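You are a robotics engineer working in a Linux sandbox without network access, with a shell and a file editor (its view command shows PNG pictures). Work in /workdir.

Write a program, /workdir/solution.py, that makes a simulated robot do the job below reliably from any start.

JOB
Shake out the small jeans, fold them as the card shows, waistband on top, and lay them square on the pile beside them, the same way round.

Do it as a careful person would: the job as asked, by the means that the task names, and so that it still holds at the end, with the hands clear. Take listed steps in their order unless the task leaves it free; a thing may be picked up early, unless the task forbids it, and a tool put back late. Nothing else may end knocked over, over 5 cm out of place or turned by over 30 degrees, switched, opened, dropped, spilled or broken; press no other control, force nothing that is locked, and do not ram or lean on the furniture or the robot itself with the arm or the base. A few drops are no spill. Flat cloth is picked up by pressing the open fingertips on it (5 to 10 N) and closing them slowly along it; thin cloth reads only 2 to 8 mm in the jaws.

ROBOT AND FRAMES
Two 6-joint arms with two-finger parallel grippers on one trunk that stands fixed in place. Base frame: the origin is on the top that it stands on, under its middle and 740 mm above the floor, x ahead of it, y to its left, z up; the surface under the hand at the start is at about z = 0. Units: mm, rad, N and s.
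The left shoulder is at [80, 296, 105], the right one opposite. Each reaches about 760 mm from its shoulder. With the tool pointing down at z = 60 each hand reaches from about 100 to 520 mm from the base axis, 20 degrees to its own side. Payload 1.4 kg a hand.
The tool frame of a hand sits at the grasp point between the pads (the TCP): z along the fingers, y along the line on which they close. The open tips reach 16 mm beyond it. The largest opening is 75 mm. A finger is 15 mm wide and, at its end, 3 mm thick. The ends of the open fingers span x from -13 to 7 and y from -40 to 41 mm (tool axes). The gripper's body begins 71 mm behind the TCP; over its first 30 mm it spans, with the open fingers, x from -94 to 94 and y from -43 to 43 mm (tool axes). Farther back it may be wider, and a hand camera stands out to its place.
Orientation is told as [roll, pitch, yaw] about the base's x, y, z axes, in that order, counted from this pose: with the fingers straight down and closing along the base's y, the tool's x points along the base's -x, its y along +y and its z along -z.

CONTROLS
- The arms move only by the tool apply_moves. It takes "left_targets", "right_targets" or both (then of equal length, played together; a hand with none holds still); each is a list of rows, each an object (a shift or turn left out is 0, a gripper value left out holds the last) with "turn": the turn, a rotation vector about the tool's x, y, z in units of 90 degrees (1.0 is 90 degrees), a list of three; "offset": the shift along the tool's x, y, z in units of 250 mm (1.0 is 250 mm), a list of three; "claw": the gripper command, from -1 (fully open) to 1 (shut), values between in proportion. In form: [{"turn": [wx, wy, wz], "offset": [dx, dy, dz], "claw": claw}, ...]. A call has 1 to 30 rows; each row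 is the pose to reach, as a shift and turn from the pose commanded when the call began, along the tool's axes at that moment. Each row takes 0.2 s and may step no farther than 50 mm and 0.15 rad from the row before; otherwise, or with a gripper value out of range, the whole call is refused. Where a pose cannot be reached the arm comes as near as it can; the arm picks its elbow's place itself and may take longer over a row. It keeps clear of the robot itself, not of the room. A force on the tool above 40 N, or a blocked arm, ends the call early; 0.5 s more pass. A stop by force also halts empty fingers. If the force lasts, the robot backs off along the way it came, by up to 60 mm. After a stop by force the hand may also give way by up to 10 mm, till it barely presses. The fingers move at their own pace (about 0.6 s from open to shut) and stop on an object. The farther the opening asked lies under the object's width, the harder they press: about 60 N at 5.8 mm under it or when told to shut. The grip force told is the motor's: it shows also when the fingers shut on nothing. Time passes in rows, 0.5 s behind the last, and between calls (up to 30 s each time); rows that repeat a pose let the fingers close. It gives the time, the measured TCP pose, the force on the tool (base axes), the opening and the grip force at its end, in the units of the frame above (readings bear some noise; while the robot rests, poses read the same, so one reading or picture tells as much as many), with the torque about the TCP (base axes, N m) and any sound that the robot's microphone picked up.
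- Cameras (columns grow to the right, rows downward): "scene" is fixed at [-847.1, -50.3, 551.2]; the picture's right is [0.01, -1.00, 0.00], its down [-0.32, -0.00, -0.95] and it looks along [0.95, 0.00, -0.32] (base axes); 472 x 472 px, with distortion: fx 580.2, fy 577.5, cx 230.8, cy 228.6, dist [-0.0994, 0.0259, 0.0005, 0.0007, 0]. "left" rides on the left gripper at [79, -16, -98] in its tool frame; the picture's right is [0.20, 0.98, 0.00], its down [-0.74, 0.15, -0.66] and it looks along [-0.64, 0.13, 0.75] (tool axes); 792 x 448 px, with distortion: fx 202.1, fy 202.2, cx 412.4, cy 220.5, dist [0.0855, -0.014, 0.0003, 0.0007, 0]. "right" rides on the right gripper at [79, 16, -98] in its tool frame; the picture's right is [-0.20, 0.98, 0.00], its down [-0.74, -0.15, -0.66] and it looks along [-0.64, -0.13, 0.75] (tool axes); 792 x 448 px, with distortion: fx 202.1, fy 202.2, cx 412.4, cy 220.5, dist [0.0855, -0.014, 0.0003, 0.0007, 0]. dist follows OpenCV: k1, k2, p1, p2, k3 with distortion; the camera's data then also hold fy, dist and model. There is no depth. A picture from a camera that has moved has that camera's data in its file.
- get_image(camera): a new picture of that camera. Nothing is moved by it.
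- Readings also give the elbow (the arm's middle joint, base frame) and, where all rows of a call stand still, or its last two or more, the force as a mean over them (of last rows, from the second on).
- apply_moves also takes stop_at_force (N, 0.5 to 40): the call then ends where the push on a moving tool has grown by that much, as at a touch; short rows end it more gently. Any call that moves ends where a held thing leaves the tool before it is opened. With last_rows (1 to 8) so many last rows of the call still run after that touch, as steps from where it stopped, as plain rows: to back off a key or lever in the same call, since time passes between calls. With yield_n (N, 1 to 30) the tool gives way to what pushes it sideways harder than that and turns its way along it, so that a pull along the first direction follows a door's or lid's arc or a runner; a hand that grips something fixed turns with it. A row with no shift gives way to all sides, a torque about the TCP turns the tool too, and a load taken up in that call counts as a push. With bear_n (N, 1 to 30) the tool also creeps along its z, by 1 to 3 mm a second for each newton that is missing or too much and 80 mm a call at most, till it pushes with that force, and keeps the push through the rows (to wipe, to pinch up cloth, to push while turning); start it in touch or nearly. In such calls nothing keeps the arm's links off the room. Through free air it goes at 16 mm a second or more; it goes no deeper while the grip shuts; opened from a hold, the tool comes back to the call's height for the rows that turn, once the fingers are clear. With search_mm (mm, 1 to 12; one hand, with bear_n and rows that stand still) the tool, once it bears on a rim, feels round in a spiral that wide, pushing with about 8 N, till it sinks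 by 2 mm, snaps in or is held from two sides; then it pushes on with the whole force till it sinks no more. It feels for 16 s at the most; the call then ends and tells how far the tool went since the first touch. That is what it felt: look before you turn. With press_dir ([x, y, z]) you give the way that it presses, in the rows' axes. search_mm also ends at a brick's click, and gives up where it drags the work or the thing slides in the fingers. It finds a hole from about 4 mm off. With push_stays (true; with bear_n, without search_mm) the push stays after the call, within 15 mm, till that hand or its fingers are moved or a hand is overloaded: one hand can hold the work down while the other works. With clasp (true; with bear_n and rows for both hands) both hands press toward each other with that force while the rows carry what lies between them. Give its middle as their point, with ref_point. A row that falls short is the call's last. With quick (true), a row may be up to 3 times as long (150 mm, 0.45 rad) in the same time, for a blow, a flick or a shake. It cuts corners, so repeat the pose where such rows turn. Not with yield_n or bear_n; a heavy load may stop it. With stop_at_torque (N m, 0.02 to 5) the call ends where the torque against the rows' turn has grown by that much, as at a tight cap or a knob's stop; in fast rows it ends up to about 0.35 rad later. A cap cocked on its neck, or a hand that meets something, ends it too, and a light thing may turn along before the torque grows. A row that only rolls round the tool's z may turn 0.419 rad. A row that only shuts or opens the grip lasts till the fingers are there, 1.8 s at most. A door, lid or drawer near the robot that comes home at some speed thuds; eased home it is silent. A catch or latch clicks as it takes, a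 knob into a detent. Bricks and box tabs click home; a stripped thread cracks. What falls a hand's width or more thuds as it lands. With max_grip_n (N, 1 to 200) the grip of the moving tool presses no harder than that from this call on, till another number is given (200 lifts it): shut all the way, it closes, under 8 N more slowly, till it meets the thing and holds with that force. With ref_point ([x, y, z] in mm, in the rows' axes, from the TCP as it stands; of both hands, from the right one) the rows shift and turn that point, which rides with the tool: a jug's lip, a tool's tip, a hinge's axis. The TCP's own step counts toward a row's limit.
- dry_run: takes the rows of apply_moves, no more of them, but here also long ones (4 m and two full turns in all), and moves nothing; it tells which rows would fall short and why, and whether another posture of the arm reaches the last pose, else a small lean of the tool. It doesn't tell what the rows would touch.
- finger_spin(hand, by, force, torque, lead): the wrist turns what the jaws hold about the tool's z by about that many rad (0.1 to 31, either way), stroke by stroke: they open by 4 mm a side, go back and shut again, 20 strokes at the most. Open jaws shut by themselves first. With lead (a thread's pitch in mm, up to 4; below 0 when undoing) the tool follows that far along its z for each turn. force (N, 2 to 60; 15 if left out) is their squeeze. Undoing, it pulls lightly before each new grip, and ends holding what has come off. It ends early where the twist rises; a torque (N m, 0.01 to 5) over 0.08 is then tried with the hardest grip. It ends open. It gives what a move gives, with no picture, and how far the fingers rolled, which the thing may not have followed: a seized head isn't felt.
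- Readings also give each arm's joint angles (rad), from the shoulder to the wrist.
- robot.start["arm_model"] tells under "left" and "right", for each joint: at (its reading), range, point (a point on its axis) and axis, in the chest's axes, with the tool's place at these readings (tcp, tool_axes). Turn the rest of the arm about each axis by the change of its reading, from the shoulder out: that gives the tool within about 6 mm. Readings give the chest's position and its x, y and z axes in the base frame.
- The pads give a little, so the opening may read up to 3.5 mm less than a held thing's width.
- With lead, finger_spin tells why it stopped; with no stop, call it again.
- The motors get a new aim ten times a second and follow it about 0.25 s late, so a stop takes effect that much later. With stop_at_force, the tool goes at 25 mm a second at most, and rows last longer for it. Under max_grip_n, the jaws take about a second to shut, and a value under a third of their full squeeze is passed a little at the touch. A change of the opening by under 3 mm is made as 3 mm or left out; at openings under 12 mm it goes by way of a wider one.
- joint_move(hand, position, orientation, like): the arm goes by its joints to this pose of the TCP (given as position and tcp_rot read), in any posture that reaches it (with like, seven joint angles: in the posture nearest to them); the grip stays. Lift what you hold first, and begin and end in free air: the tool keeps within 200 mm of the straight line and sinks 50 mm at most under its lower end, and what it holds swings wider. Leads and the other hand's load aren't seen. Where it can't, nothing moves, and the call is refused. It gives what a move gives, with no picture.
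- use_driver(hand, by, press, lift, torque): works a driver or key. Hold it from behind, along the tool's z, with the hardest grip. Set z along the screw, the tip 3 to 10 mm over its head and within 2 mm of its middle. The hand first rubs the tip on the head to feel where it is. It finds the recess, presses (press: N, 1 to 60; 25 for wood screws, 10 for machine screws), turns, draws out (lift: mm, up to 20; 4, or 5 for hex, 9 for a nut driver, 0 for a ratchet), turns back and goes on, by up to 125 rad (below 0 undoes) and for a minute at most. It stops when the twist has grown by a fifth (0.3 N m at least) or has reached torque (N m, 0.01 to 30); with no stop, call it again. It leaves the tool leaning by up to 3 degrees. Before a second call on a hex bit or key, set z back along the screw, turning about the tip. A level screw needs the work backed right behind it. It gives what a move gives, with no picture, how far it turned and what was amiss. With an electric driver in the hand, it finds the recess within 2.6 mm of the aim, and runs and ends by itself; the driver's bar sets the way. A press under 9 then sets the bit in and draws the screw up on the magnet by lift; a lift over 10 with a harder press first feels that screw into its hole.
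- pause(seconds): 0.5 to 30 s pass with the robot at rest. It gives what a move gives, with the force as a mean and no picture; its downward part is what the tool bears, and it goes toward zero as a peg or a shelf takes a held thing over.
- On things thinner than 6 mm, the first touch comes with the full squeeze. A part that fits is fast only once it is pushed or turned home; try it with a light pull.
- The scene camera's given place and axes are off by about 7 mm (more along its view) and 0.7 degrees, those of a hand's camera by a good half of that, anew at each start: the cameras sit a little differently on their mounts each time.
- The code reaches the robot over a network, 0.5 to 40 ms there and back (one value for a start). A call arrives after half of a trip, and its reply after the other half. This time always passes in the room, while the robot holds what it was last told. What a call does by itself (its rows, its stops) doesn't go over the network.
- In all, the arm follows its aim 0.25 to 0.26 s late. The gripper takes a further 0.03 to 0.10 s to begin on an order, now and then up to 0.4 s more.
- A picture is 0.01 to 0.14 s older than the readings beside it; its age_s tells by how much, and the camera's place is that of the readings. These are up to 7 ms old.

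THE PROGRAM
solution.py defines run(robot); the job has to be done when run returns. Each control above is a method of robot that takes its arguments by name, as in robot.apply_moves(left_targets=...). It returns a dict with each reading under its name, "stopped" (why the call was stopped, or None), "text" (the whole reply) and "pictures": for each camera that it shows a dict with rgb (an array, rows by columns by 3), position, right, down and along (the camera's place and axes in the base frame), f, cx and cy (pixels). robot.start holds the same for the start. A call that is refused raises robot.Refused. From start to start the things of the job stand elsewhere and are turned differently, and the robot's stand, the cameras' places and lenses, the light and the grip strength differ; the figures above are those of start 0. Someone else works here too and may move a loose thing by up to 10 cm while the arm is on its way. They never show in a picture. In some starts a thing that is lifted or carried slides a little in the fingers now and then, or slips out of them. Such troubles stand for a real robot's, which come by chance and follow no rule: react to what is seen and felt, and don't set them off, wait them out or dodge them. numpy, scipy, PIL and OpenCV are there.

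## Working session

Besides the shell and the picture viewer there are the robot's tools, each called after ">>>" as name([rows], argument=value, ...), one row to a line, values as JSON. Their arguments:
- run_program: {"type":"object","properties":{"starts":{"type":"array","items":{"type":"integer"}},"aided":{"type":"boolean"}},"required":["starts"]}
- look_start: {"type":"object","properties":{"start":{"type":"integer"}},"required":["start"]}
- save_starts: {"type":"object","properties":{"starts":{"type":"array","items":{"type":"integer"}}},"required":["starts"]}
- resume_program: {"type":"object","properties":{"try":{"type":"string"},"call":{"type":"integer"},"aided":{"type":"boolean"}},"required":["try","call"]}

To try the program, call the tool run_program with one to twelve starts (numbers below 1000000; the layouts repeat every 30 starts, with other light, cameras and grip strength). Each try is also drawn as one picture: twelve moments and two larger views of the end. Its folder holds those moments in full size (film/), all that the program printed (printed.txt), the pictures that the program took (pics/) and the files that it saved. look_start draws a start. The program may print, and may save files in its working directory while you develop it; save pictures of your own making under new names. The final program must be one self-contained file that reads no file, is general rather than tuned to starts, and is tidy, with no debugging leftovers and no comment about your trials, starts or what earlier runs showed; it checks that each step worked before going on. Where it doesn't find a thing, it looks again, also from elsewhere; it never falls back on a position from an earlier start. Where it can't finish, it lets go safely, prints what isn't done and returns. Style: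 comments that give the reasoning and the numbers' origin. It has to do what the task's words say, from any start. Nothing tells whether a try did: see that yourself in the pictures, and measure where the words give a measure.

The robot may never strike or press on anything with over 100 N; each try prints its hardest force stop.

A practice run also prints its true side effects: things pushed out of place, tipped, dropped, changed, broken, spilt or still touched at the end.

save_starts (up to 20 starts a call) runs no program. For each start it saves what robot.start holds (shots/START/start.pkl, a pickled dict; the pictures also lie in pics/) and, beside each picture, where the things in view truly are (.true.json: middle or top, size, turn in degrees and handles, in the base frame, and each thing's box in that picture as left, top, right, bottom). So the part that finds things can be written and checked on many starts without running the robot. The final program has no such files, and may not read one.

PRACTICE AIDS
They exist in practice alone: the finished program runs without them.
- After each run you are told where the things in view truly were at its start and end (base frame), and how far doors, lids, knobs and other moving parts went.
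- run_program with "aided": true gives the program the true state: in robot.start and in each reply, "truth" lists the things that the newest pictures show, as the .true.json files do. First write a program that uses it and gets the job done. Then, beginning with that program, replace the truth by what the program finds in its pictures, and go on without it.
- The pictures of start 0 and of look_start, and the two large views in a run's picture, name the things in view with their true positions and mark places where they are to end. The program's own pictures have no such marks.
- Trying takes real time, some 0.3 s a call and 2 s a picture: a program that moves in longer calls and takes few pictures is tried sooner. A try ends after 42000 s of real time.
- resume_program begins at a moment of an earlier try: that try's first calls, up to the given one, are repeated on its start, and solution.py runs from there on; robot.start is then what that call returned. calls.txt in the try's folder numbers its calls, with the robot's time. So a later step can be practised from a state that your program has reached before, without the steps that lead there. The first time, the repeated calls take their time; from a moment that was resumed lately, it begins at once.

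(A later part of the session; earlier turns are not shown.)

```bash
cd /workdir && cat fin/d_cam.py
```

```text
# ------------------------------------------------------------------ seeing
# What the hand hides of the right camera's picture with the jaws at PEEK (pixels); the left one is its mirror image.
HAND_OUTLINE = np.array([(390, 196), (430, 180), (508, 280), (526, 330), (562, 328), (562, 448), (284, 448),
                         (284, 360), (330, 328), (334, 293)])


def axes_of(pic):
    return np.array([pic["right"], pic["down"], pic["along"]], float)


def pixels(pic, sights):
    """Where directions in the camera's axes fall in its picture; those behind or far beside it fall outside."""
    depth = sights[..., 2]
    x, y = sights[..., 0] / np.maximum(depth, 1e-6), sights[..., 1] / np.maximum(depth, 1e-6)
    k1, k2, p1, p2, k3 = pic["dist"]
    r2 = x * x + y * y
    g = 1 + r2 * (k1 + r2 * (k2 + r2 * k3))
    u = pic["f"] * (x * g + 2 * p1 * x * y + p2 * (r2 + 2 * x * x)) + pic["cx"]
    v = pic["fy"] * (y * g + p1 * (r2 + 2 * y * y) + 2 * p2 * x * y) + pic["cy"]
    return np.where(((depth < 1) | (r2 > 4.4))[..., None], -1e4, np.stack([u, v], -1))      # the lens model ends at 4.4


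def unhidden(side, shape):
    """Where a hand's picture shows the room."""
    free = np.zeros(shape[:2], np.uint8)
    free[2:-2, 2:-2] = 1
    return cv2.fillPoly(free, [HAND_OUTLINE * [-1, 1] + [825, 0] if side == "left" else HAND_OUTLINE], 0)


def sampled(pic, points):
    """The colours that a picture shows at a grid of places, and which of them it sees."""
    rgb = cv2.GaussianBlur(pic["rgb"].astype(np.float32), (0, 0), 0.6)
    uv = pixels(pic, (points - pic["position"]) @ axes_of(pic).T).astype(np.float32)
    seen = cv2.remap(unhidden(pic["side"], rgb.shape), uv, None, cv2.INTER_NEAREST) > 0
    return cv2.remap(rgb, uv, None, cv2.INTER_LINEAR), seen


class Chart:
    """A picture redrawn as seen from straight above; what lies at the given height comes out true to place."""
    CELL = 2.0
    POINTS = TABLE.at(*np.meshgrid(np.arange(-200, 1000, CELL), np.arange(-280, 500, CELL), indexing="ij"))

    def __init__(self, pic, height):
        self.rgb, self.seen = sampled(pic, self.POINTS + height * UP)
        self.seen &= length((self.POINTS - pic["position"])[..., :2]) < 2.0 * pic["position"][2]    # not too slanting
        # Blue against red, counted from the light table's, doesn't change with shade or colour cast.
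        blue, light = np.log((self.rgb[..., 2] + 8) / (self.rgb[..., 0] + 8)), self.rgb.sum(-1)
        if not self.seen.any():
            raise Trouble("the camera doesn't show the table")
        self.blue = blue - np.median(blue[self.seen & (light >= np.percentile(light[self.seen], 70))])
        self.light = light / (np.percentile(light[self.seen], 80) + 1)
        self.denim = self.seen & (ndimage.gaussian_filter(self.blue, 0.7) > 0.14)       # denim has 0.3 to 0.6


def viewpoint(arm, points, avoid=()):
    """A posture from which the hand's camera sees all these points, from as near and as steeply as it can."""
    lens = arm.robot.start["pictures"][arm.side]
    free = ndimage.distance_transform_edt(unhidden(arm.side, lens["rgb"].shape))

    def merit(q):
        place, axes = arm.camera_on(*arm.pose_at(q))
        sight = points - place[:, None]
        far, uv = length(sight), pixels(lens, sight @ np.swapaxes(axes, 1, 2))
        margin = ndimage.map_coordinates(free, [uv[..., 1], uv[..., 0]], order=0)
        balls, radii = arm.balls_at(q)
        balls = balls[:, None, 16:] - place[:, None, None]
        along = np.clip((balls * sight[:, :, None]).sum(-1) / far[..., None] ** 2, 0, 1)
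        hidden = (length(balls - along[..., None] * sight[:, :, None]) < radii[16:]).any(-1)
        sharp = (sight[..., 2] / far) ** 2 * 400 / np.maximum(far, 220)
        value = (np.clip(margin / 20, 0, 1) * ~hidden * (3 + sharp)).mean(-1) - 0.1 * abs(q - arm.aim).max(-1)
        for taken in avoid:
            value -= np.maximum(1 - length(place - taken) / 120, 0)
        return np.where(arm.room.clearance(arm, q, PEEK, 110.0) > 22, value, -9)

    rng = np.random.default_rng(0)
    q = rng.uniform([-1.0, -1.2, -1.0, -1.6, -1.2, -1.95], [1.0, 0.8, 1.0, -0.12, 1.2, 1.95], (2500, 6))
    q[:, 0] += bearing(points.mean(0) - arm.base)
    for spread in (0.3, 0.2, 0.1):
        best = q[np.argsort(-merit(q))[:12]]
        q = np.vstack([best, np.repeat(best, 50, 0) + rng.normal(0, spread, (600, 6))])
        q = np.clip(q, Q_LOW + 0.03, Q_HIGH - 0.03)
    return q[merit(q).argmax()]


def look_for(arm, points, find, name):
    """What find makes of a picture of these points. While it gives None, the hand looks again from elsewhere."""
    places = []
    for _ in range(3):
        arm.go(viewpoint(arm, points, places))
        pic = arm.picture()
        found = find(pic)
        if found is not None:
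            return found
        places.append(pic["position"])
        points = points + 0.3 * (points - points.mean(0))
    raise Trouble("%s was not found" % name)


# ------------------------------------------------------------------ calibration
# The hand lies degrees from where it is read, which is centimetres in a picture from 40 cm. The table's mottling
# must look the same from every posture; that gives the joints' hidden angles, and so the true camera and fingertips.
def corrected(arm, pic, bias, shift, mount):
    """A picture as told by the robot, with its camera where a further bias and shift and this mount put it."""
    p0, R0 = arm.reading_at(pic["joints"])
    p1, R1 = arm.pose_at(pic["joints"] + bias)
    off = arm.camera_on(p1 + shift + R1 @ mount[:3], R1)[0] - arm.camera_on(p0, R0)[0]
    right, down, along = axes_of(pic) @ (R1 @ rotmat(mount[3:]) @ R0.T).T
    return dict(pic, position=pic["position"] + off, right=right, down=down, along=along)


def mottling(chart):
    """The fine pattern of the bare table, and where it shows."""
    light = np.log(chart.light + 0.03)
    bare = chart.seen & (ndimage.gaussian_filter(light, 1) > -0.4) & (abs(ndimage.gaussian_filter(chart.blue, 1.5)) < 0.07)
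    bare = cv2.erode(bare.astype(np.float32), np.ones((9, 9)))
    fine, broad = (cv2.GaussianBlur(light * bare, (0, 0), s) / (cv2.GaussianBlur(bare, (0, 0), s) + 1e-4)
                   for s in (1.2, 4))
    spots = (fine - broad) * bare
    return np.clip(spots / (np.sqrt((spots ** 2).sum() / (bare.sum() + 1)) + 1e-6), -3, 3).astype(np.float32), bare


def same_spots(first, second, search, half=20):
    """Pairs of places where two mottlings show the same patch of table; search and half count cells."""
    (a, a_bare), (b, b_bare), pairs, wide = first, second, [], half + search
    for i in range(wide, a.shape[0] - wide, half):
        for j in range(wide, a.shape[1] - wide, half):
            patch = np.s_[i - half:i + half + 1, j - half:j + half + 1]
            if min(a_bare[patch].mean(), b_bare[patch].mean()) < 0.5:
                continue
            fit = cv2.matchTemplate(b[i - wide:i + wide + 1, j - wide:j + wide + 1], a[patch], cv2.TM_CCORR_NORMED)
            r, c = np.unravel_index(fit.argmax(), fit.shape)
            if fit[r, c] > 0.35 and 0 < r < 2 * search and 0 < c < 2 * search:
                dr, dc = ((v[0] - v[2]) / (2 * (v[0] + v[2]) - 4 * v[1] - 1e-9)
                          for v in (fit[r - 1:r + 2, c], fit[r, c - 1:c + 2]))
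                off = (r + dr - search) * TABLE.x + (c + dc - search) * TABLE.y
                pairs.append([Chart.POINTS[i, j], Chart.POINTS[i, j] + Chart.CELL * off])
    return np.reshape(pairs, (-1, 2, 3))


def calibrate(arm, pics, known=()):
    """Find an arm's bias from pictures taken before any was known; returns them corrected, or None.

    The first picture is the one from the start. Corrected pictures of the other hand tie the two arms together.
    """
    home = pics[0]["joints"]
    level = 4.0 if known else 1e-3
    # How large each unknown may be, by the robot's description: degrees at the wrist, millimetres elsewhere.
    spread = np.r_[1e-4, 0.008, 0.008, 0.05, 0.05, 0.05, level, level, 4.0, [2.0] * 3, [0.005] * 3]

    def model(x):
        # The fingertips are read nearly right where the arm starts, which ties the chart to the base.
        x = x * spread
        return x[:6], arm.pose_at(home)[0] - arm.pose_at(home + x[:6])[0] + x[6:9], x[9:]

    def views(x):
        return [corrected(arm, pic, *model(x)) for pic in pics] + list(known)

    def on_table(pic, sights):
        d = sights @ axes_of(pic)
        return (pic["position"] - d * pic["position"][2] / d[:, 2:])[:, :2]

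    def gaps(x):
        now = views(x)
        return np.concatenate([on_table(now[i], a) - on_table(now[j], b) for i, j, a, b in links])

    def misfit(x, scale):
        g = gaps(x) / scale
        size = length(g)[:, None] + 1e-9
        return np.r_[0.5 * (g / size * np.sqrt(np.log1p(size ** 2))).ravel(), x]      # false pairs count little

    x = np.zeros(len(spread))
    for search, scales in ((32, (12.0, 4.0)), (10, (2.5,)), (5, (1.5,))):
        now, links = views(x), []
        patterns = [mottling(Chart(pic, 0.0)) for pic in now]
        for i, j in ((i, j) for i in range(len(now)) for j in range(min(i, len(pics)))):
            pairs = same_spots(patterns[i], patterns[j], search)
            links.append((i, j, *((pairs[:, k] - now[n]["position"]) @ axes_of(now[n]).T for k, n in enumerate((i, j)))))
        if sum(len(link[2]) for link in links) < 25:
            return None
        for scale in scales:
            x = least_squares(misfit, x, args=(scale,), max_nfev=30).x
    if np.median(length(gaps(x))) > 4.0:        # a good fit leaves about a cell
        return None
    now = views(x)
    arm.bias, arm.shift, arm.mount = model(x)
    return now[:len(pics)]
```

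```bash
cd /workdir && cat dev/e19.py
```

```text
LAZ=D(-54); LX=heading(LAZ); LY=left_of(LX); L0=UV(254,103,0)[:2]; Y0=15.
def LP(x,z,y=0): return at_height(L0+(x-254)*LX+y*LY,z)
def lane(k): k=np.array(k,float); return np.round([(k[:2]-L0)@LX+254,(k[:2]-L0)@LY,k[2]]).astype(int).tolist()
def LK(x,z,az,rise,roll=0,w=(1,3,1),sl=3,y=0): return (LP(x,z,y+Y0),pointing(D(az),D(rise),D(roll)),w,sl)
def state(rig,tag,*cams):
    snaps(rig,*cams); t=jeans_truth(rig); log('S',tag,'tip',lane(rig.tip(side)),[lane(k) for k in t['own_corners']+[t['neck']]],[lane(k)[:2] for k in t['corners']],t['top_z'],rig.width(side))
OVER=[[(470,245,10,0,0),(390,215,25,0,-30),(300,150,45,-15,-60),(250,95,40,-25,-85),(245,60,5,-35,-90),(245,38,-35,-40,-90)],
 [(560,175,0,0,0),(480,185,10,0,-10),(390,150,25,-5,-45),(300,105,40,-20,-75),(240,75,35,-28,-90),(243,50,0,-35,-90),(245,38,-35,-40,-90)],
 [(560,175,0,0,0),(480,185,0,0,-10),(390,150,5,-5,-45),(300,105,10,-20,-75),(240,75,10,-28,-90),(243,50,-25,-35,-90),(245,38,-55,-40,-90)],
 [(470,225,20,0,0),(390,185,50,0,-35),(300,125,75,-10,-70),(235,85,65,-20,-90),(240,55,15,-33,-90),(245,38,-30,-40,-90)]]
def over(k): return [LK(x,z,36,rise,roll,(1,3,1) if z>70 else 3,3 if z>70 else 1.5,y) for x,z,y,rise,roll in OVER[k]]
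def path(az):
    return [LK(-50,665,az+10,28),LK(50,615,az,20),LK(150,578,az-10,15),LK(260,500,(az+36)/2,10),LK(380,400,36,8),LK(480,305,36,5),LK(520,240,36,0)]
def lay(rig,az,k,again):
    Kn=path(az)+over(k)
    if again:
        Kn=[LK(300,170,36,-25,-60,.5,8),LK(370,300,36,0,-10,.5,8),LK(410,370,36,8)]+Kn[5:]; q,i=glide(rig,side,Kn,tag='again'); m=i[4]
    else:
        q,i=glide(rig,side,Kn,tag='lay'); rig.play({side:[q[0]]*3}); rig.off=settle(rig,side,tries=1); state(rig,f'hang{az}','scene','left'); m=i[6]
    q=q+rig.off*np.linspace(.6 if again else 1,.15,len(q))[:,None]
    rig.follow({side:q[:m+1]},36); state(rig,'mid','left'); rig.follow({side:q[m:i[-3]+1]},32); state(rig,'land','left'); rig.follow({side:q[i[-3]:]},25); state(rig,f'end{k}','left','right')
def carry(rig,E,out,d,h,force,lean):
    m,v=rig.room.pile[:2]; top=rig.room.pile[4]; u=-left_of(v); F=flip_for(out,-LY); G=F@turn_about(1,-lean); T=lambda t,z,s=-12:at_height(m+v*t+u*s,top+z)
    C=lambda az,tilt:facing(az,D(-tilt))@G; a0,a1=bearing(out),bearing(v); g=lambda t,z:at_height(E-t*out,z); W=(1,4,1)
    rest=[(g(75,130),C(a0,20),W,5),(g(170,225),C(a0-.2,0),W,6),(g(250,325),C((a0+a1)/2,0),(.3,2,.3),6),(T(-120,245),C(a1,0),W,3),(T(-105,185),C(a1,15),W,2),(T(-40,135),C(a1,25),W,2),(T(35,95),C(a1,40),W,2),(T(80,55),C(a1,55),3,1.5),(T(98,22),C(a1,60),3,1.5)]
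    back=-rest[-1][1][:,2]; rest+=[(rest[-1][0]+back*60+10*UP,C(a1,60),2,3),(rest[-1][0]+back*70+110*UP,C(a1,40),.3,6)]
    q,i=nip(rig,side,E,out,d,17.,h,rest,75.,F,force,tag='all',lean=lean,end=22.)
    def tell(tag,*c):
        snaps(rig,*c); t=jeans_truth(rig); P=lambda k:np.round([(np.array(k[:2])-m)@v,(np.array(k[:2])-m)@u,k[2]-top]).astype(int).tolist()
        log('P',tag,'tip',P(rig.tip('right')),[P(k) for k in t['own_corners']+[t['neck']]],[P(k)[:2] for k in t['corners']],t['top_z']-top,rig.width(side))
    rig.follow({side:q[:i[3]+1]},32); off=settle(rig,side,tries=1); tell('over','left')
    q[i[3]:]+=off*np.linspace(1,0,len(q)-i[3])[:,None]
    rig.follow({side:q[i[3]:i[8]+1]},24); tell('down','left')
    rig.play({side:[(shifted(side,rig.aim[side],8*UP),42.)]*2}); rig.follow({side:q[i[8]+1:]},25); tell('free','left')
    see(rig,m,v,150,125,100.); log('END',jeans_truth(rig))
@guarded
def run(robot):
    N=variant()%12; d1=18; d2=(17,22,26)[N//4]; pull=35; log('PAR',d1,d2,pull)
    rig,N,fake=opening_steps(robot,d1,pull); azs=[80]
    q=regrip(rig,D(10),d2,16.,fake,[LK(380,400,20,-10,0,.5,12),LK(260,620,40,22,0,.5,10),path(azs[0])[0]]); rig.follow({side:q}); shake(rig,side,n=2)
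    for j in range(3): lay(rig,80,(N+j)%4,j)
    p,R=fk(side,rig.aim[side]); t=tip_of(side,rig.aim[side]); q,i=glide(rig,side,[(t-R[:,2]*20+6*UP,R,3,2),(t-R[:,2]*55+15*UP,R,3,2),(t-R[:,2]*55+70*UP,R,.3,6)],tag='off')
    rig.play({side:[(shifted(side,rig.aim[side],4*UP),32.)]*2+list(q)})
    see(rig,LP(270,0,-20)[:2],LX,240,120,15.); state(rig,'free','left'); B,A,neck=truth3(rig); E=(neck*.3+(A+B)*.35)[:2]
    if fake: E=LP(240,0,25)[:2]
    E=E+LY*max(0,5-lane(at_height(E,0))[1]); carry(rig,E,-LX,28.,12.,9.,D(30))
```

```bash
cd /workdir && cat dev/front.py dev/mid.py
```

```text
def A_(u,v,z,az,rise,w=(3,1,1),sl=6,roll=90): return (UV(u,v,z),pointing(D(az),D(rise),D(roll)),w,sl)
TOP=A_(140,85,670,50,10,2)
def take_corner(rig,c,w,n,sg,d,h,s=12.):
    out=-w*np.cos(D(sg))+n*np.sin(D(sg)); g=at_height(c,0); az=bearing(w); T=TOP[0]
    rest=[(g*.75+T*.25+10*UP,pointing(az,D(-65),D(90)),.4,10),(g*.35+T*.65+20*UP,pointing((az+D(50))/2,D(-15),D(90)),.4,12),TOP]
    return nip(rig,side,c-s*n+d*np.tan(D(sg))*n*.5,out,d,4.,h,rest,d+24,flip_for(out,-n),tag='B')
def tip_corner(pic,near,b,l,z=9.,within=55.):
    """outermost denim along the diagonal; edges measured just beside it"""
    ch=Chart(pic,z); light=ch.rgb.sum(-1); m=ch.denim&(light>.2*np.percentile(light[ch.seen],80))
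    m=ndimage.binary_opening(m,iterations=2); P=ch.POINTS[m]; P=P[np.linalg.norm(P-near,axis=1)<within]
    if len(P)<30: return near
    far=P@heading(D(-8)); return P[far>far.max()-3].mean(0)+4*heading(D(-8))
def spread(rig,N,fake,pull=0.):
    lay=[A_(200,95,480,35,-10,.5,12),A_(320,105,330,25,-50,.5,10),A_(430,105,200,45,-85),A_(445,25,160,45,-70),A_(452,-45-pull*.3,90,45,-55),A_(455+pull*.2,-98-pull,22,45,-50,(10,2,2),3)]
    shake(rig,side,n=2); snaps(rig,'scene'); B,A,neck=truth3(rig); r=rig.tip(side); log('HANG',[uvz(k-r) for k in (B,A,neck)],rig.width(side))
    qq,ii=glide(rig,side,[TOP]+lay,tag='lay')
    rig.follow({side:qq[:ii[3]+1]},42); rig.follow({side:qq[ii[3]:]},32); pic=rig.picture('left')
    B,A,neck=truth3(rig); log('LAY',np.linalg.norm(A-B).round(),[uvz(k) for k in (rig.tip(side),B,A,neck)],jeans_truth(rig).get('lies_open'))
def regrip(rig,skew,d,s,fake,rest,h=6.,thick=8.,force=6.,push=0.):
    az=D(-130); b=heading(az); l=-left_of(b); out=-b*np.cos(skew)+l*np.sin(skew); F=flip_for(out,l); W0=d+26.; end=1.4*thick
    def at(I,w,th,yaw=out):
        R=facing(bearing(yaw),-th); return I+R[:,1]*w/2,R@F
    g=tip_of(side,rig.aim[side]); c=UV(432,112,0)[:2]; firm=(8,.3,.3)
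    M=lambda k,z:at_height(g[:2]+(c+s*l+d*b-g[:2])*k,z)
    q,i=glide(rig,side,[(*at(M(.15,75),0,D(-25),-b),firm,5),(*at(M(.55,105),0,0,-b),firm,5)],tag='back'); rig.follow({side:q},30)
    def look(tag,c):
        pic=rig.picture(side); c=c if fake else tip_corner(pic,c,b,l); log('SEEN',tag,uvz(at_height(c,0)),[uvz(k) for k in [rig.tip(side)]+truth3(rig)]); return c
    c=look(1,c)
    q,i=glide(rig,side,[(*at(M(.8,85),0,0),firm,4),(*at(M(.97,55),0,0),(20,2,2),2)],tag='back'); rig.follow({side:q},30); c=look(2,c)
    I=at_height(c+s*l+d*b,thick); G=at_height(I,0); tilt=lambda w:min(np.arcsin(min(1,h/w)),D(22))
    rest=[(G+150*UP+at_height(l*30,0),frame(at_height(b*.3-l*.5,-1),at_height(l,-.3)),.5,8)]+rest
    opens=np.r_[np.arange(16,W0-3,9.),W0]; shuts=np.arange(W0,0,-8.)[1:]
    poses=[at(I+24*UP,4,0),at(I+10*UP,4,0),at(I,4,0)]+[at(I,w-3,D(-9)*k) for w,k in zip(opens,np.linspace(.3,1,len(opens)))]+[at(I,W0,0),at(I,W0,tilt(W0))]+[at(I,max(w+3,end),tilt(max(w+3,end))) for w in shuts]
    qs,cost=steer(rig.room,side,[a[0] for a in poses],[a[1] for a in poses],100,.5,None,None,12.); log(' regrip cost',cost)
    rig.follow({side:qs[:1]},20); rig.play({side:[qs[0]]}); off=settle(rig,side,tol=2.); look(3,c)
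    J=lambda k,a,f=force,p=0.:pressed(side,shifted(side,a,fk(side,a)[1][:,0]*0.7*(-1)**k)+off,at_height(-out*p*f,-f))
    err=lambda a:np.round([(e:=rig.tip(side)-tip_of(side,a))[:2]@out,e[:2]@left_of(out),e[2]],1)
    rig.play({side:[qs[1]+off,qs[2]+off,J(0,qs[2],force-1)]}); log('  contact err',err(qs[2]),rig.force(side)); look(4,c)
    n=len(opens)+5
    rig.play({side:[(J(k,a),w) for k,(a,w) in enumerate(zip(qs[3:n],np.r_[opens,W0,W0]))]}); log('  open err',err(qs[n-1]),rig.force(side)); look(5,c)
    rows=[(J(k,a,force,push),w) for k,(a,w) in enumerate(zip(qs[n:],shuts))]+[(J(len(shuts),qs[-1]),0.),J(len(shuts)+1,qs[-1])]
    try: rig.play({side:rows})
    except Trouble as e:
        log('  trouble',e); rig.play({side:[(rows[-2][0],0.),rows[-1]]})
    log('HELD both',rig.width(side),'err',err(qs[-1])); look(6,c)
    p,R=poses[-1]; q,i=glide(rig,side,[(p+5*UP,R,30,1),(p+45*UP,R,5,2)]+rest,start=qs[-1],tag='hoist'); return q
def opening_steps(robot,d1=29.,pull=0.,s1=14.):
    rig = Rig(robot); true_room(rig); N=variant()%12; fake='fake' in os.getcwd()
    survey(rig); H,th=heap_frame(rig)
    peel(rig,H,th)
    rig.go("left",watch(rig,"left",(260,-170,100),np.array([260,230,440.])),opening=14.)
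    for k in range(3):
        c,w,n=band_of(rig,fake)
        if not fake: c=corner_fit(rig.chart,c,w,n)
        B0=truth3(rig)[0]; log('CORNER est-true',np.round([(c-B0[:2])@w,(c-B0[:2])@n],1)); q,i=take_corner(rig,c,w,n,0,d1+3*k,1.5,s=s1)
        if rig.width(side)>1.5: break
        let_go(rig,side,q[1:2])
    rig.follow({side:q}); spread(rig,N,fake,pull); return rig,N,fake

side='right'; loose=(.6,.1,.2)
def peel(rig,H,th):
    g=H([317,-105]); a=th+D(102); c=H([190,-90]); e=H([215,-400])
    q,i=route(rig,side,start_knots(g,6,a)+[K(c,300,a,0,loose,10),K((c+e)/2,220,a-.6,0,loose,15),K(e,45,a-1.2,0,loose,10),K(e,130,a-1.2,0,loose,15)])
    pinch(rig,side,q); rig.follow({side:q[:i[-2]+1]},40); let_go(rig,side,q[i[-2]+1:],50)
def see(rig,c,b,hl,hw,z=5.):
    pts=[at_height(c+i*hl*b+j*hw*left_of(b),z) for i in(-1,0,1) for j in(-1,0,1)]
    rig.go('right',viewpoint(rig,'right',pts),opening=14.); return rig.picture('right')
def edge_fit(ch,c,w,n,lo,hi):
    pts=ch.POINTS[ch.denim]; s,t=(pts-c)@w,(pts-c)@n; keep=(t>-40)&(t<30); s,t=s[keep],t[keep]
    bins=np.arange(lo,hi,5.); top=np.array([t[abs(s-x)<2.5].max(initial=-70) for x in bins]); ok=top>-70
    if ok.sum()<5: return c,w,n
    f=least_squares(lambda x:x[0]+x[1]*bins[ok]-top[ok],[0,0],loss='soft_l1',f_scale=1.5).x; log(' edge',f.round(2),top.round())
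    return c+f[0]*n,unit(w+f[1]*n),unit(n-f[1]*w)
def band_of(rig,fake):
    t=jeans_truth(rig); c=np.array(t['own_corners'][2][:2]); neck=np.array(t['neck'][:2]); w=unit(neck-c); n=-left_of(w)
    w=unit(neck+14*n-c); n=-left_of(w); pic=see(rig,c+70*w-30*n,w,110,60)
    rig.chart=Chart(pic,8.); return (c,w,n) if fake else edge_fit(rig.chart,c,w,n,12,85)
def zlays(rig,variants,w=-5.,below=28.,lean=RISE,length=608.):
    m,v=rig.room.pile[:2]; top=rig.room.pile[4]; u=-left_of(v); az=bearing(u); T=lambda t,z,s=0:at_height(m+v*t+u*(w+s),top+z); hang=length-below; rad=230-below
    C=lambda roll=0:pointing(az,0,D(roll)); W=(4,20,4); G=turn_about(1,lean)
    rig.go('left',watch(rig,'left',(430,-420,300),np.array([190,20,470.])),opening=14.); shake(rig,'right',n=2); snaps(rig,'scene','left')
    arc=lambda a:(T(-112+rad*np.sin(D(a)),24+rad*np.cos(D(a))),pointing(az,D(-22*a/90),D(-a*.9)),(3,6,3),1.5)
    for j,(dip,turn,drop) in enumerate(variants):
        r=tip_of('right',rig.aim['right'])
        K=[(r+10*UP,pointing(D(-10)),.3,8)] if j==0 else [(arc(50)[0]+30*UP,arc(50)[1],.5,8),(T(-20,330),C(),1,8),(T(-60,hang+30),C(),1,8)]
        K+=[(T(-180,hang+20),C(),W,3),(T(-175,hang-dip),C(),W,2),(T(-50,hang-dip-8),C(),W,2),(T(turn,hang-105),C(),W,2),(T(turn-15,hang-105-drop),C(),W,2),(T(-125,rad+22),C(10),W,2),arc(15),arc(40),arc(65),arc(86)]
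        back=-(K[-1][1]@G.T)[:,2]
        K+=[(K[-1][0]+back*70+8*UP,K[-1][1],(5,2,2),2),(K[-1][0]+back*100+90*UP,K[-1][1],.3,5)]
        q,i=glide(rig,'right',K,tag='zlay',grip=G); i=i[-12:]
        def tell(tag):
            snaps(rig,'left'); t=jeans_truth(rig); P=lambda k:np.round([(np.array(k[:2])-m)@v,(np.array(k[:2])-m)@u,k[2]-top]).astype(int).tolist()
            log('Z',j,tag,'tip',P(rig.tip('right')),[P(k) for k in t['own_corners']+[t['neck']]],[P(k)[:2] for k in t['corners']],t['top_z']-top)
        rig.follow({'right':q[:i[0]+1]},40); off=settle(rig,'right',tries=1); tell('hang')
        rig.follow({'right':q[i[0]:i[3]+1]+off},28); tell('hem')
        fade=np.linspace(1,.6,i[5]-i[3]+1)[:,None]; rig.follow({'right':q[i[3]:i[5]+1]+off*fade},30); tell('mid')
        fade=np.linspace(.6,.2,i[9]-i[5]+1)[:,None]; rig.follow({'right':q[i[5]:i[9]+1]+off*fade},28); tell('end'); snaps(rig,'right')
    rig.play({'right':[(rig.aim['right'],35.)]}); rig.follow({'right':q[i[9]:]+off*.2},25); tell('free')

def nip(rig,side,edge,out,d,thick,h,rest,W0,F,force=6.,push=0.,cap=15.,tag='nip',lean=0.,end=None):
    """inner fingertip presses d inside the edge on cloth this thick; the outer one lies h lower"""
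    az=bearing(out); I=at_height(edge-d*out,thick+6*np.sin(lean)); end=end or 1.4*thick
    def at(w):
        R=facing(az,-min(np.arcsin(min(1,h/w)),D(cap))); return I+R[:,1]*w/2,R@F@turn_about(1,-lean)
    p,R=at(W0); pe,Re=at(end)
    q,i=glide(rig,side,[(p+85*UP,R,(4,1,1),4),(p+40*UP,R,20,1),(p,R,60,1),(pe,Re,30,1),(pe+45*UP,Re,5,2)]+rest,start=None,tag=tag)
    ws=np.arange(W0,0,-8.)[1:]; poses=[at(W0)]+[at(max(w+3,end)) for w in ws]
    qs,_=steer(rig.room,side,[a[0] for a in poses],[a[1] for a in poses],100,.5,q[i[2]],None,12.); c,qs=qs[0],qs[1:]
    rig.play({side:rig.way_to(side,q[0],opening=W0,floor=70)+[q[i[1]]]+[shifted(side,c,22*UP)]*2})
    off=settle(rig,side,tol=2.)
    rig.play({side:[shifted(side,c,10*UP)+off,c+off,pressed(side,c+off,-(force-1)*UP)]})
    tilt=lambda:np.degrees(np.arcsin(-fk(side,rig.joints(side))[1][2,1]*np.sign(fk(side,rig.joints(side))[1][:2,1]@out))).round(1)
    err=lambda a:np.round([(e:=rig.tip(side)-tip_of(side,a))[:2]@out,e[:2]@left_of(out),e[2]],1)
    log('  contact err',err(c),'tilt',tilt(),'F',rig.force(side)); rig.picture(side)
    J=lambda k,a:pressed(side,shifted(side,a,fk(side,a)[1][:,0]*0.7*(-1)**k)+off,at_height(-out*push*force,-force))
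    rows=[(J(k,a),w) for k,(a,w) in enumerate(zip(qs,ws))]+[(J(len(qs),qs[-1]),0.),J(len(qs)+1,qs[-1])]
    try: rig.play({side:rows})
    except Trouble as e:
        log('  trouble',e); rig.play({side:[(rows[-2][0],0.),rows[-1]]})
    log('HELD',tag,rig.width(side),'err',err(qs[-1]),'tilt',tilt()); rig.picture(side)
    return q[i[3]:],[k-i[3] for k in i[5:]]
def corner_fit(ch,c,w,n):
    pts=ch.POINTS[ch.denim]; s,t=(pts-c)@w,(pts-c)@n; s=s[(t>-15)&(t<-4)&(abs(s)<30)]
    return c+w*np.percentile(s,2) if len(s)>10 else c
def uvz(k): return np.round([k[:2]@U,k[:2]@V,k[2]]).astype(int).tolist()
```

```bash
cd /workdir && cat dev/p1.py dev/p2.py dev/p4.py dev/p5.py dev/p6.py
```

```text
exec(open('/workdir/dev/lay30.py').read().split("if __name__")[0]); exec(open('/workdir/dev/see.py').read())
SETS=[('024',s) for s in [8,42,78,112,144,175,190,210,248,282,318,352]]+[('025',s) for s in [3,51,83,105,147,174,200,229,268,271,305,341]]
def pics(run,s,cam): return [load(f) for f in sorted(glob.glob(f'/workdir/runs/{run}_start{s}/pics/*_{cam}.png'))[1:5]]
def view(p,z,u=(0,860),v=(-260,300),S=.5):
    a,b=np.meshgrid(np.arange(*u,1/S),np.arange(v[1],v[0],-1/S)); P=np.concatenate([a[...,None]*U+b[...,None]*V,np.full(a.shape+(1,),z)],-1)
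    w=project(p,P).astype(np.float32); return cv2.remap(p['rgb'][:,:,::-1]*unhidden(p['camera'],p['rgb'].shape)[...,None],w[...,0],w[...,1],cv2.INTER_LINEAR)
if __name__=='__main__':
    rows=[]
    for run,s in [('025',200),('024',210),('025',83),('025',271)]:
        P=pics(run,s,'right'); rows.append(np.hstack([view(p,8,S=.45) for p in P]))
    cv2.imwrite('/workdir/tmp/a.png',np.vstack(rows))
exec(open('/workdir/dev/p1.py').read().split("if __name__=='__main__':\n    rows")[0])
import time
CARD_HALF, CARD_LEAN = 210., np.radians(32)
def sampled(pic, points):
    rgb = cv2.GaussianBlur(pic["rgb"].astype(np.float32), (0, 0), 0.6)
    uv = project(pic, points).astype(np.float32)
    return cv2.remap(rgb, uv, None, cv2.INTER_LINEAR), cv2.remap(unhidden(pic["camera"], rgb.shape), uv, None, cv2.INTER_NEAREST) > 0
def agreement(pics, points, contrast):
    marks = []
    for pic in pics:
        rgb, seen = sampled(pic, points)
        light = np.log(rgb[..., 0] + 10)
        spots = cv2.GaussianBlur(light, (0, 0), 0.8) - cv2.GaussianBlur(light, (0, 0), 2.0)
        marks.append(np.tanh(spots / contrast) * ndimage.binary_erosion(seen, iterations=4, border_value=1))
    marks = np.array(marks)
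    return marks.sum(0) ** 2 - (marks ** 2).sum(0)
def find_card(pics):
    def face(v, slant, cell):
        along = heading(bearing(U) + slant)
        a, s = np.meshgrid(np.arange(-400, 400, cell), np.arange(0, 310, cell))
        up = at_height(left_of(along) * np.sin(CARD_LEAN), np.cos(CARD_LEAN))
        foot = 380 * U + v * V
        return agreement(pics, at_height(foot, 0) + a[..., None] * at_height(along, 0) + s[..., None] * up, 0.15).sum(0), foot + a[0, :, None] * along, along
    best = 240., 0.
    for cell, step, n in ((8., 16., 5), (4., 5., 2)):
        tries = [(best[0] + i * step, best[1] + j * step / 250) for i in range(-n, n + 1) for j in range(-n, n + 1)]
        sc = [face(*t, cell)[0].sum() for t in tries]
        best = tries[np.argmax(sc)]
        if cell==8: med=np.median(sc); mx=max(sc)
    fit, feet, along = face(*best, cell)
    share = np.cumsum(fit) / fit.sum()
    ends = feet[[np.argmax(share > 0.06), np.argmax(share > 0.94)]]
    return ends.mean(0), along, np.linalg.norm(ends[0]-ends[1]), mx, med
if __name__=='__main__':
  for run,s in SETS:
    P=pics(run,s,'right')[1:]+pics(run,s,'left'); t=time.time(); foot,along,*r=find_card(P)
    c=[t for t in things(s%30) if 'card' in t['name']][0]; a=heading(np.radians(c['yaw'])); f=np.array(c['centre'][:2])-96.5*left_of(a)
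    print(s,'along',round((foot-f)@a),'off',round((foot-f)@left_of(a),1),'yaw',round(np.degrees(bearing(along))-c['yaw'],1),np.round(r),round(time.time()-t,1))
exec(open('/workdir/dev/p2.py').read().split("if __name__=='__main__':\n  for")[0])
def patches(denim, least=12000.):
    labels, n = ndimage.label(ndimage.binary_fill_holes(ndimage.binary_opening(denim, iterations=2)))
    found = [Chart.POINTS[labels == k] for k in range(1, n + 1)]
    return [p for p in found if len(p) * Chart.CELL ** 2 > least]
def box(points):
    middle, size, angle = cv2.minAreaRect(points.astype(np.float32))
    return np.array(middle), heading(np.radians(angle + 90 * (size[1] > size[0]))), max(size), min(size)
def card_of(s):
    c=[t for t in things(s%30) if 'card' in t['name']][0]; a=heading(np.radians(c['yaw'])); return np.array(c['centre'][:2])-96.5*left_of(a),a
def heap_pose(P):
    c=P.mean(0); d=np.linalg.norm(P-c,axis=1); leg=P[d>d.max()-110]; leg=leg[np.linalg.norm(leg-P[d.argmax()],axis=1)<180]
    ax=unit(c-leg.mean(0)); right=-left_of(ax)
    far=(P-c)@unit(right+.45*ax); tip=P[far>far.max()-6].mean(0)
    ax2=unit(tip-leg.mean(0))
    return c,ax,tip,ax2
if __name__=='__main__':
  ims=[]
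  for run,s in SETS:
    P=pics(run,s,'right'); f,a=card_of(s); table=((Chart.POINTS-f)@left_of(a)<20)&(Chart.POINTS@U>25)
    C=[Chart(p,15.) for p in P]; yes=sum(c.denim*1 for c in C); seen=sum(c.seen*1 for c in C); m=(yes>seen/2)&table
    ps=patches(m); fill=[len(p)*4/np.prod(box(p)[2:]) for p in ps]
    pile=ps[int(np.argmax(fill))]; heap=ps[int(np.argmin(fill))]; mid=pile.mean(0)
    g=np.arange(-150,150,2.5); G=mid+np.stack(np.meshgrid(g,g),-1); zs=np.arange(30,130,3.)
    sc=[agreement(P,np.dstack([G,np.full(G.shape[:2],z)]),.05).sum() for z in zs]; z=zs[np.argmax(sc)]
    c=Chart(P[0],z); top=min(patches(c.denim),key=lambda p:np.linalg.norm(p.mean(0)-mid)); b=box(top)
    tp=[t for t in things(s%30) if t['name']=='folded small jeans'][-1]['centre'][:2]
    j=[t for t in things(s%30) if t['name']=='small jeans'][0]; a0,b0=np.array([241.,-387]),np.array([279.,-27]); A,B=np.array(j['own_corners'][0][:2]),np.array(j['neck'][:2]); th=bearing(B-A)-bearing(b0-a0); back=lambda p:b0+turn_about(2,-th)[:2,:2]@(p-B)
    c,ax,tip,ax2=heap_pose(heap)
    print(s,np.round(fill,2),'z',z,'pile',uv(b[0]-tp),round(np.degrees(bearing(b[1]))%180,1),np.round(b[2:]),'heap',len(heap)*4,back(c).round(),round(np.degrees(bearing(ax)-th),1),back(tip).round(),round(np.degrees(bearing(ax2)-th),1))
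    ims.append(cv2.resize(m.astype(np.uint8)*255,None,fx=.4,fy=.4))
  cv2.imwrite('/workdir/tmp/a.png',np.vstack([np.hstack(ims[i:i+6]) for i in range(0,24,6)]))
exec(open('/workdir/dev/p4.py').read().split("if __name__=='__main__':\n  ims")[0])
def edge(points, origin, out, span, reach=(-40., 30.)):
    """line through the outermost points: place nearest origin, outward normal, share of it that is straight"""
    along = left_of(out); s, t = (points - origin) @ along, (points - origin) @ out
    keep = (t > reach[0]) & (t < reach[1])
    marks = np.arange(*span, 5.0)
    rim = np.array([t[keep & (abs(s - m) < 2.5)].max(initial=reach[0]) for m in marks]) + Chart.CELL / 2
    a, b = least_squares(lambda x: x[0] + x[1] * marks - rim, [np.median(rim), 0], loss="cauchy", f_scale=2.0).x
    return origin + a * out, unit(out - b * along), np.mean((abs(a + b * marks - rim) < 4) & (rim > reach[0] + 4) & (rim < reach[1] - 4))
if __name__=='__main__':
  ims=[]
  for run,s in SETS:
    P=pics(run,s,'right'); f,a=card_of(s); table=((Chart.POINTS-f)@left_of(a)<20)&(Chart.POINTS@U>25)
    C=[Chart(p,15.) for p in P]; yes=sum(c.denim*1 for c in C); seen=sum(c.seen*1 for c in C); m=(yes>seen/2)&table
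    ps=patches(m); fill=[len(p)*4/np.prod(box(p)[2:]) for p in ps]
    pile=ps[int(np.argmax(fill))]; heap=ps[int(np.argmin(fill))]; mid=pile.mean(0)
    ch=Chart(P[0],69.); top=min(patches(ch.denim),key=lambda p:np.linalg.norm(p.mean(0)-mid)); b=box(top)
    d=top-b[0]; inner=top[(abs(d@b[1])<b[2]/2-14)&(abs(d@left_of(b[1]))<b[3]/2-45)]; bl=ch.at(ch.blue,inner); st=inner[bl<np.percentile(bl,4)]
    c,ax,tip,ax2=heap_pose(heap); B=c-15*ax-78*left_of(ax); n=heading(bearing(ax)-np.radians(102))
    fs=sorted(glob.glob(f'/workdir/runs/{run}_start{s}/pics/*_right.png'))
    if len(fs)<6: continue
    p=load(fs[5]); ch=Chart(p,8.); pts=ch.POINTS[ch.denim]; B0=B
    for k in range(2):
        B,n,q=edge(pts,B,n,(15,85)); w=left_of(n); ss,t=(pts-B)@w,(pts-B)@n; ss=ss[(t>-15)&(t<-4)&(abs(ss)<35)]; B=B+w*np.percentile(ss,2)
    L=open(f'/workdir/runs/{run}_start{s}/log.txt').read().split('\n'); k=[i for i,l in enumerate(L) if l.startswith('CORNER')][0]; l=[l for l in L[:k] if 'own_corners' in l][-1]; T=np.array(eval(l[l.index('{'):])['own_corners'][2][:2])
    print(s,'stitch',np.round(np.median((st-b[0])@V)),'q',round(q,2),'guess-est',np.round([(B0-B)@w,(B0-B)@n]),'est-true',np.round([(B-T)@w,(B-T)@n]),round(np.degrees(bearing(ax)-bearing(n))),L[k])
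    u0,v0=uv(B); im=view(p,8,(u0-110,u0+70),(v0-70,v0+130),1.2); px=lambda P:(int((P@U-u0+110)*1.2),int((v0+130-P@V)*1.2)); cv2.line(im,px(B),px(B+85*w),(0,0,255)); cv2.circle(im,px(T),2,(0,255,0),-1); ims.append(im)
  ims.append(im*0); cv2.imwrite('/workdir/tmp/a.png',np.vstack([np.hstack(ims[i:i+6]) for i in range(0,24,6)]))
exec(open('/workdir/dev/p5.py').read().split("if __name__=='__main__':\n  ims")[0])
sys.path.insert(0,'/workdir/dev'); from tagpics import tagged
R=[]
for run,s in SETS:
    f=tagged(run,s,'LAY','left',0)
    if f is None: continue
    L=open(f'/workdir/runs/{run}_start{s}/log.txt').read().split('\n'); l=[l for l in L if l.startswith('LAY')][0]; d=float(l.split()[1]); tip,B,A,N=np.array(eval(l[l.index('[['):l.index(']]')+2]))
    ch=Chart(load(f),9.); fo,a=card_of(s); m=ch.denim&((Chart.POINTS-fo)@left_of(a)<10)
    P=min(patches(m),key=lambda p:np.linalg.norm(p.mean(0)-350*U)); P=np.c_[P@U,P@V]; P=P[P[:,0]>330]
    far=P@heading(np.radians(50)); c=P[far>far.max()-2].mean(0); r=np.linalg.norm(P-c,axis=1); ang=((r<55)&(r>20)).sum()*4/(np.pi*(55**2-20**2))*360
    S={int(l.split()[1]):np.array(eval('['+l[l.index('['):].replace('] [[','],[')[:-1]+']')) for l in L if l.startswith('SEEN')}
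    h=[l for l in L if l.startswith('HELD both')][0].split()[2]
    R.append((d,s,'ang',round(ang),'dist',round(np.linalg.norm(c-tip[:2])),'c-A',(c-A[:2]).round().tolist(),'| d2',L[0].split()[2],'seen1-A',(S[1][0]-S[1][3])[:2].tolist(),'seen2-A',(S[2][0]-S[2][3])[:2].tolist(),'A moves',[int(S[k][3][1]-A[1]) for k in (1,2,4)],'A-tip',(S[6][3]-S[6][1]).tolist(),'B-tip',(S[6][2]-S[6][1]).tolist(),h))
for r in sorted(R): print(*r)
```

```bash
cd /workdir && cat dev/dbg.py | head -120; cat dev/mk.sh dev/dry.sh; cat dev/fake.py
```

```text
import time, os, pickle
T0=time.time()
LOG=open('log.txt','w')
def log(*a):
    print(*a, file=LOG, flush=True)
CALLS=[0]; COST=[0]; SHOWN=['right']
def note(rig, tag, reply=None):
    CALLS[0]+=1
    if reply is not None:
        rig.truth=reply.get('truth') or getattr(rig,'truth',None)
        cam=list(reply['pictures'])[0]
        if cam in SIDES: CAMS.append(dict(reply['pictures'][cam],rgb=0,side=cam,joints=rig.joints(cam))); keep_cams(rig)
        t=[t for t in reply.get('truth') or [] if t['name']=='small jeans']
        log(CALLS[0],'pic',cam,*([{k:np.round(t[0][k]).astype(int).tolist() for k in ('top_z','own_corners','neck')}|{'open':t[0].get('lies_open')}] if t else []))
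        return
    L = rig.last
    log(CALLS[0], tag, 't', L['t'], 'wall', round(time.time()-T0), *[f"| tip {np.round(rig.tip(s)).astype(int).tolist()} F {np.round(rig.force(s),1).tolist()} w {rig.width(s)}" for s in SHOWN], L['stopped'] or '', *[l for l in L['text'].split('\n') if 'reach' in l or 'sound' in l or 'heard' in l])
def variant():
    return int(os.getcwd().split('start')[-1].split('_')[0])//30
def true_room(rig):
    for t in rig.robot.start.get('truth') or []:
        if 'card' in t['name']:
            a=heading(np.radians(t['yaw'])); rig.room.card=(np.array(t['centre'][:2])-96.5*left_of(a),a)
        if 'folded' in t['name'] and t['centre'][2]>60:
            rig.room.pile=(np.array(t['centre'][:2]),heading(np.radians(t['yaw']+90)),123,98,77)
def jeans_truth(rig):
    return [t for t in (getattr(rig,'truth',None) or rig.robot.start['truth']) if t['name']=='small jeans'][0]
D=np.radians
VIEWS=dict(band=[-0.62,-0.4,0,-0.22,-0.25,1.9],left=[0.5,-0.4,0,-0.22,-0.25,1.9],right=[-0.35,-0.4,0,-0.22,-0.25,1.9],mid0=[0.19,-0.37,0.19,-0.15,-0.62,0.25],pile=[-0.67,0.48,-0.82,-0.52,-0.63,1.45],centre=[0.05,-0.4,0,-0.22,-0.25,1.9])
PARK_LEFT=np.array([-0.3,-0.25,-0.6,-1.75,0,0])
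CAMS=[]
def keep_cams(rig):
    pickle.dump([(np.array(p['position']),{k:v for k,v in dict(moved(p,camera_error(p['side'],p['joints'],0.,0.,rig.mount[p['side']])),rgb=0).items() if k in('position','right','down','along','joints')}) for p in CAMS],open('cams.pkl','wb'))
def look(rig,name):
    rig.go('right',VIEWS[name],opening=14.); return rig.picture('right')
def heap_frame(rig):
    """maps layout-0 heap coordinates to this start's"""
    t=[t for t in rig.robot.start['truth'] if t['name']=='small jeans'][0]
    a0,b0=np.array([241.,-387]),np.array([279.,-27]); a,b=np.array(t['own_corners'][0][:2]),np.array(t['neck'][:2])
    th=bearing(b-a)-bearing(b0-a0); Rz=turn_about(2,th)[:2,:2]
    return (lambda p: b+Rz@(np.array(p[:2])-b0)), th
def shifted(side,q,d): return np.clip(reach(side,tip_of(side,q)+d,wrist_angles(q)),Q_LOW,Q_HIGH)
def shake(rig, side, d=(0,0,-70), n=3):
    q=rig.aim[side]; low=shifted(side,q,np.array(d))
    rig.play({side:[low,low,q,q]*n+[q,q]},quick=True)
def report(side,q,tips,cost):
    log('plan cost',round(cost,1),'tip err',np.linalg.norm(tip_of(side,q)-tips,axis=1).round().astype(int).tolist())
def pinch(rig, side, q, opening=75., force=7., rows=5):
    """q[0] contact, q[1], q[2] above it"""
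    low=shifted(side,q[0],22*UP); want=tip_of(side,low)
    rig.play({side:rig.way_to(side,q[2],opening=opening,floor=70)+[q[1],low,low]})
    off=np.zeros(6)
    for k in range(2):
        log('  hover err',(rig.tip(side)-want).round(1),'dq',np.degrees(rig.joints(side)-low).round(1))
        if np.linalg.norm((rig.tip(side)-want)[:2])<2.: break
        off+=0.8*(low-rig.joints(side)); rig.play({side:[low+off]*2})
    P=lambda f:pressed(side,q[0]+off,-f*UP)
    rig.play({side:[shifted(side,q[0],10*UP)+off,q[0]+off,P(force-1.5)]})
    log('  contact err',(rig.tip(side)-tip_of(side,q[0])).round(1))
    J=lambda k:pressed(side,shifted(side,q[0],fk(side,q[0])[1][:,0]*0.7*(-1)**k)+off,-force*UP)
    try: rig.play({side:[(J(k),w) for k,w in enumerate(np.linspace(opening,0,rows+1)[1:])]+[P(force)]})
    except Trouble as e:
        log('  trouble',e); rig.play({side:[(P(force),0.),P(force+1)]})
    log('HELD',rig.width(side),'err',(rig.tip(side)-tip_of(side,q[0])).round(1))
    return rig.width(side)
LVIEWS=[[-0.6,-0.4,0,-0.22,0.25,-1.9],[-1.15,-0.4,0,-0.22,0.25,-1.9],[-1.2,-0.37,0.19,-0.15,0.62,-0.25],[-1.25,-0.45,0,-0.22,-0.25,1.9]]
def survey_left(rig,first,known):
    pics=[first]
    for q in LVIEWS:
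        rig.go('left',q,opening=14.); pics.append(rig.picture('left'))
    calibrate(rig,'left',pics,known); rig.go('left',PARK_LEFT)
    pickle.dump((BIAS,SHIFT,rig.mount),open('cal.pkl','wb')); keep_cams(rig)
def survey(rig):
    first={s:dict(rig.robot.start['pictures'][s],joints=rig.joints(s),camera=s) for s in SIDES}
    rig.go('left',PARK_LEFT)
    pics=[first['right']]+[look(rig,n) for n in ('pile','right','mid0','left')]
    pics=calibrate(rig,'right',pics)
    rig.go('right',VIEWS['right'],opening=14.)
    survey_left(rig,first['left'],pics and pics[2:] or ())
    return pics
def let_go(rig, side, q, w=40):
    rig.play({side:[(rig.aim[side],w)]*3+list(q)})
def route(rig, side, knots, step=45., lean=0.):
    """knots: rows of x,y,z,closing az,tilt,wx,wy,wz,slack; returns joint path and index of each knot"""
    knots=np.array(knots,float); pts=polyline(knots,step); idx=[int(np.abs(pts-k).sum(1).argmin()) for k in knots]
    q,c=rig.steer(side,pts[:,:3],facing(pts[:,3],pts[:,4]),pts[:,5:8],pts[:,8],free=True,lean=lean)
    R=fk(side,q)[1]; W=facing(pts[:,3],pts[:,4]); R=R@(np.eye(3) if R[0][:,1]@W[0][:,1]>0 else HALF_TURN)@turn_about(1,lean); log(' plan',round(c,1),'tip err',np.linalg.norm(tip_of(side,q)-pts[:,:3],axis=1)[idx].round().astype(int).tolist(),'x err',[int(np.degrees(np.arccos(min(1,abs(R[i][:,0]@W[i][:,0]))))) for i in idx],'tilt',[int(np.degrees(np.arctan2(R[i][:2,2]@heading(pts[i,3]),-R[i][2,2]))) for i in idx])
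    return q,idx
def K(xy,z,az,tilt=0.,w=(4,.3,.3),slack=5.):
    return [xy[0],xy[1],z,az,D(tilt),*np.broadcast_to(w,3),slack]
def start_knots(g,z,az,tilt=0.):
    return [K(g,z,az,tilt,30,1),K(g,z+40,az,tilt,20,1),K(g,z+85,az,tilt,(4,1,1),4)]
def near(a,b): return b+wrap(a-b)
def waist_truth(rig):
    t=jeans_truth(rig); return [np.array(c[:2]) for c in t['own_corners'][2:]+[t['neck']]]
def guarded(f):
    def run(robot):
        try: f(robot)
        except Exception:
            import traceback; log(traceback.format_exc()); print('crash')
    return run

def glide(rig, side, knots, step=45., grip=np.eye(3), start='aim', others=None, opening=12., tag=''):
    """knots: (tip, turn, weights, slack)"""
    pts=[np.r_[knots[0][0],np.broadcast_to(knots[0][2],3),knots[0][3]]]; turns=[knots[0][1]]; idx=[0]
    for a,b in zip(knots,knots[1:]):
        r=rotvec(a[1].T@b[1]); n=max(1,int(round(max(np.linalg.norm(np.subtract(b[0],a[0]))/step,np.linalg.norm(r)/.4))))
        pa,pb=pts[-1],np.r_[b[0],np.broadcast_to(b[2],3),b[3]]
        for k in np.arange(1,n+1)/n:
            p=pa+(pb-pa)*k; p[3:6]=pa[3:6]**(1-k)*pb[3:6]**k; pts.append(p); turns.append(a[1]@rotmat(r*k))
        idx.append(len(pts)-1)
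    pts=np.array(pts); turns=np.array(turns)
    if isinstance(start,str): start=rig.aim[side]
    q,c=steer(rig.room,side,pts[:,:3],turns,pts[:,3:6],pts[:,6],start,rig.balls(OTHER[side]) if others is None else others,opening,grip)
    R=fk(side,q)[1]@grip; COST[0]=c
    log(' plan',tag,side,round(c,1),'tip err',np.linalg.norm(tip_of(side,q)-pts[:,:3],axis=1)[idx].round().astype(int).tolist(),'axes err',[np.degrees(np.arccos(np.clip((R[i]*turns[i]).sum(0),-1,1))).round().astype(int).tolist() for i in idx])
    return q,idx
def snaps(rig,*cams):
    return [rig.picture(c) for c in cams or ('scene','left','right')]
#!/bin/bash
# usage: mk.sh part1 part2 ... -> solution.py
cd /workdir/dev; cat "$@" > ../solution.py; python3 -m py_compile ../solution.py
#!/bin/bash
# dry.sh s1 s2 : kinematic dry runs, plan lines to tmp/fN.txt
cd /workdir; for s in "$@"; do (python3 dev/fake.py $s; grep -v "move t\|pic \|^Z \|HANG\|WALL\|LAY\|contact\|HELD\|^S \|^P \|SEEN" tmp/fake_start$s/log.txt | cut -c1-${C:-260} > tmp/f$s.txt; grep "move t" tmp/fake_start$s/log.txt | tail -1 >> tmp/f$s.txt) & done; wait
# kinematic stand-in for the robot: checks that the program runs, no cloth
import sys,os,pickle,json,runpy,time,numpy as np
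st=int(sys.argv[1]); d=f'/workdir/tmp/fake_start{st}'; os.makedirs(d,exist_ok=True); os.chdir(d)
G=runpy.run_path('/workdir/solution.py')
OLD=runpy.run_path('/workdir/dev/base_v1.py')
class Fake:
    class Refused(Exception): pass
    def __init__(s):
        s.start=pickle.load(open(f'/workdir/shots/{st%30}/start.pkl','rb')); T={}
        for c in('scene','left','right'):
            for t in json.load(open(f'/workdir/shots/{st%30}/pics/000_{c}.true.json'))['things']: T[t['name'],t['centre'][2]]=t
        s.start['truth']=list(T.values()); s.s=dict(s.start)
    def apply_moves(s,quick=False,**k):
        s.s=dict(s.s); txt=''
        for side in('left','right'):
            rows=k.get(side+'_targets')
            if not rows: continue
            p0=np.array(s.s[side+'_position']); R0=G['rpy'](*s.s[side+'_tcp_rot'])
            pp,RR=p0,R0; assert len(rows)<=30
            for i,r in enumerate(rows):
                p=p0+R0@np.array(r['offset'])*250; R=R0@G['rotmat'](np.array(r['turn'])*np.pi/2); q,m=OLD['ik'](side,p,R)
                if m<-0.02: txt+=f' reach {side} {i} {m:.2f}'
                k3=3 if quick else 1
                assert np.linalg.norm(p-pp)<=50*k3 and np.linalg.norm(G['rotvec'](RR.T@R))<=.15*k3,(i,np.linalg.norm(p-pp),np.linalg.norm(G['rotvec'](RR.T@R)))
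                pp,RR=p,R
            g=1 if side=='right' else -1
            s.s[side+'_position']=p; s.s[side+'_tcp_rot']=G['Rotation'].from_matrix(R@G['TOOL_DOWN']).as_euler('xyz')
            s.s[side+'_joint angles']=[g*q[0],q[1],0,q[2]+np.pi/2,q[3]+np.pi/2,g*q[4]+np.pi/2,g*q[5]]; s.s[side+'_gripper_width']=max(8,round(37.5*(1-r['claw'])))
            n=len(rows)
        s.s['t']=round(s.s['t']+n*.2+.5,1); s.s['text']=txt; return s.s
    def get_image(s,camera): return {'pictures':{camera:s.start['pictures'][camera]},'truth':s.start['truth']}
    def pause(s,seconds): return s.s
G['run'](Fake())
```

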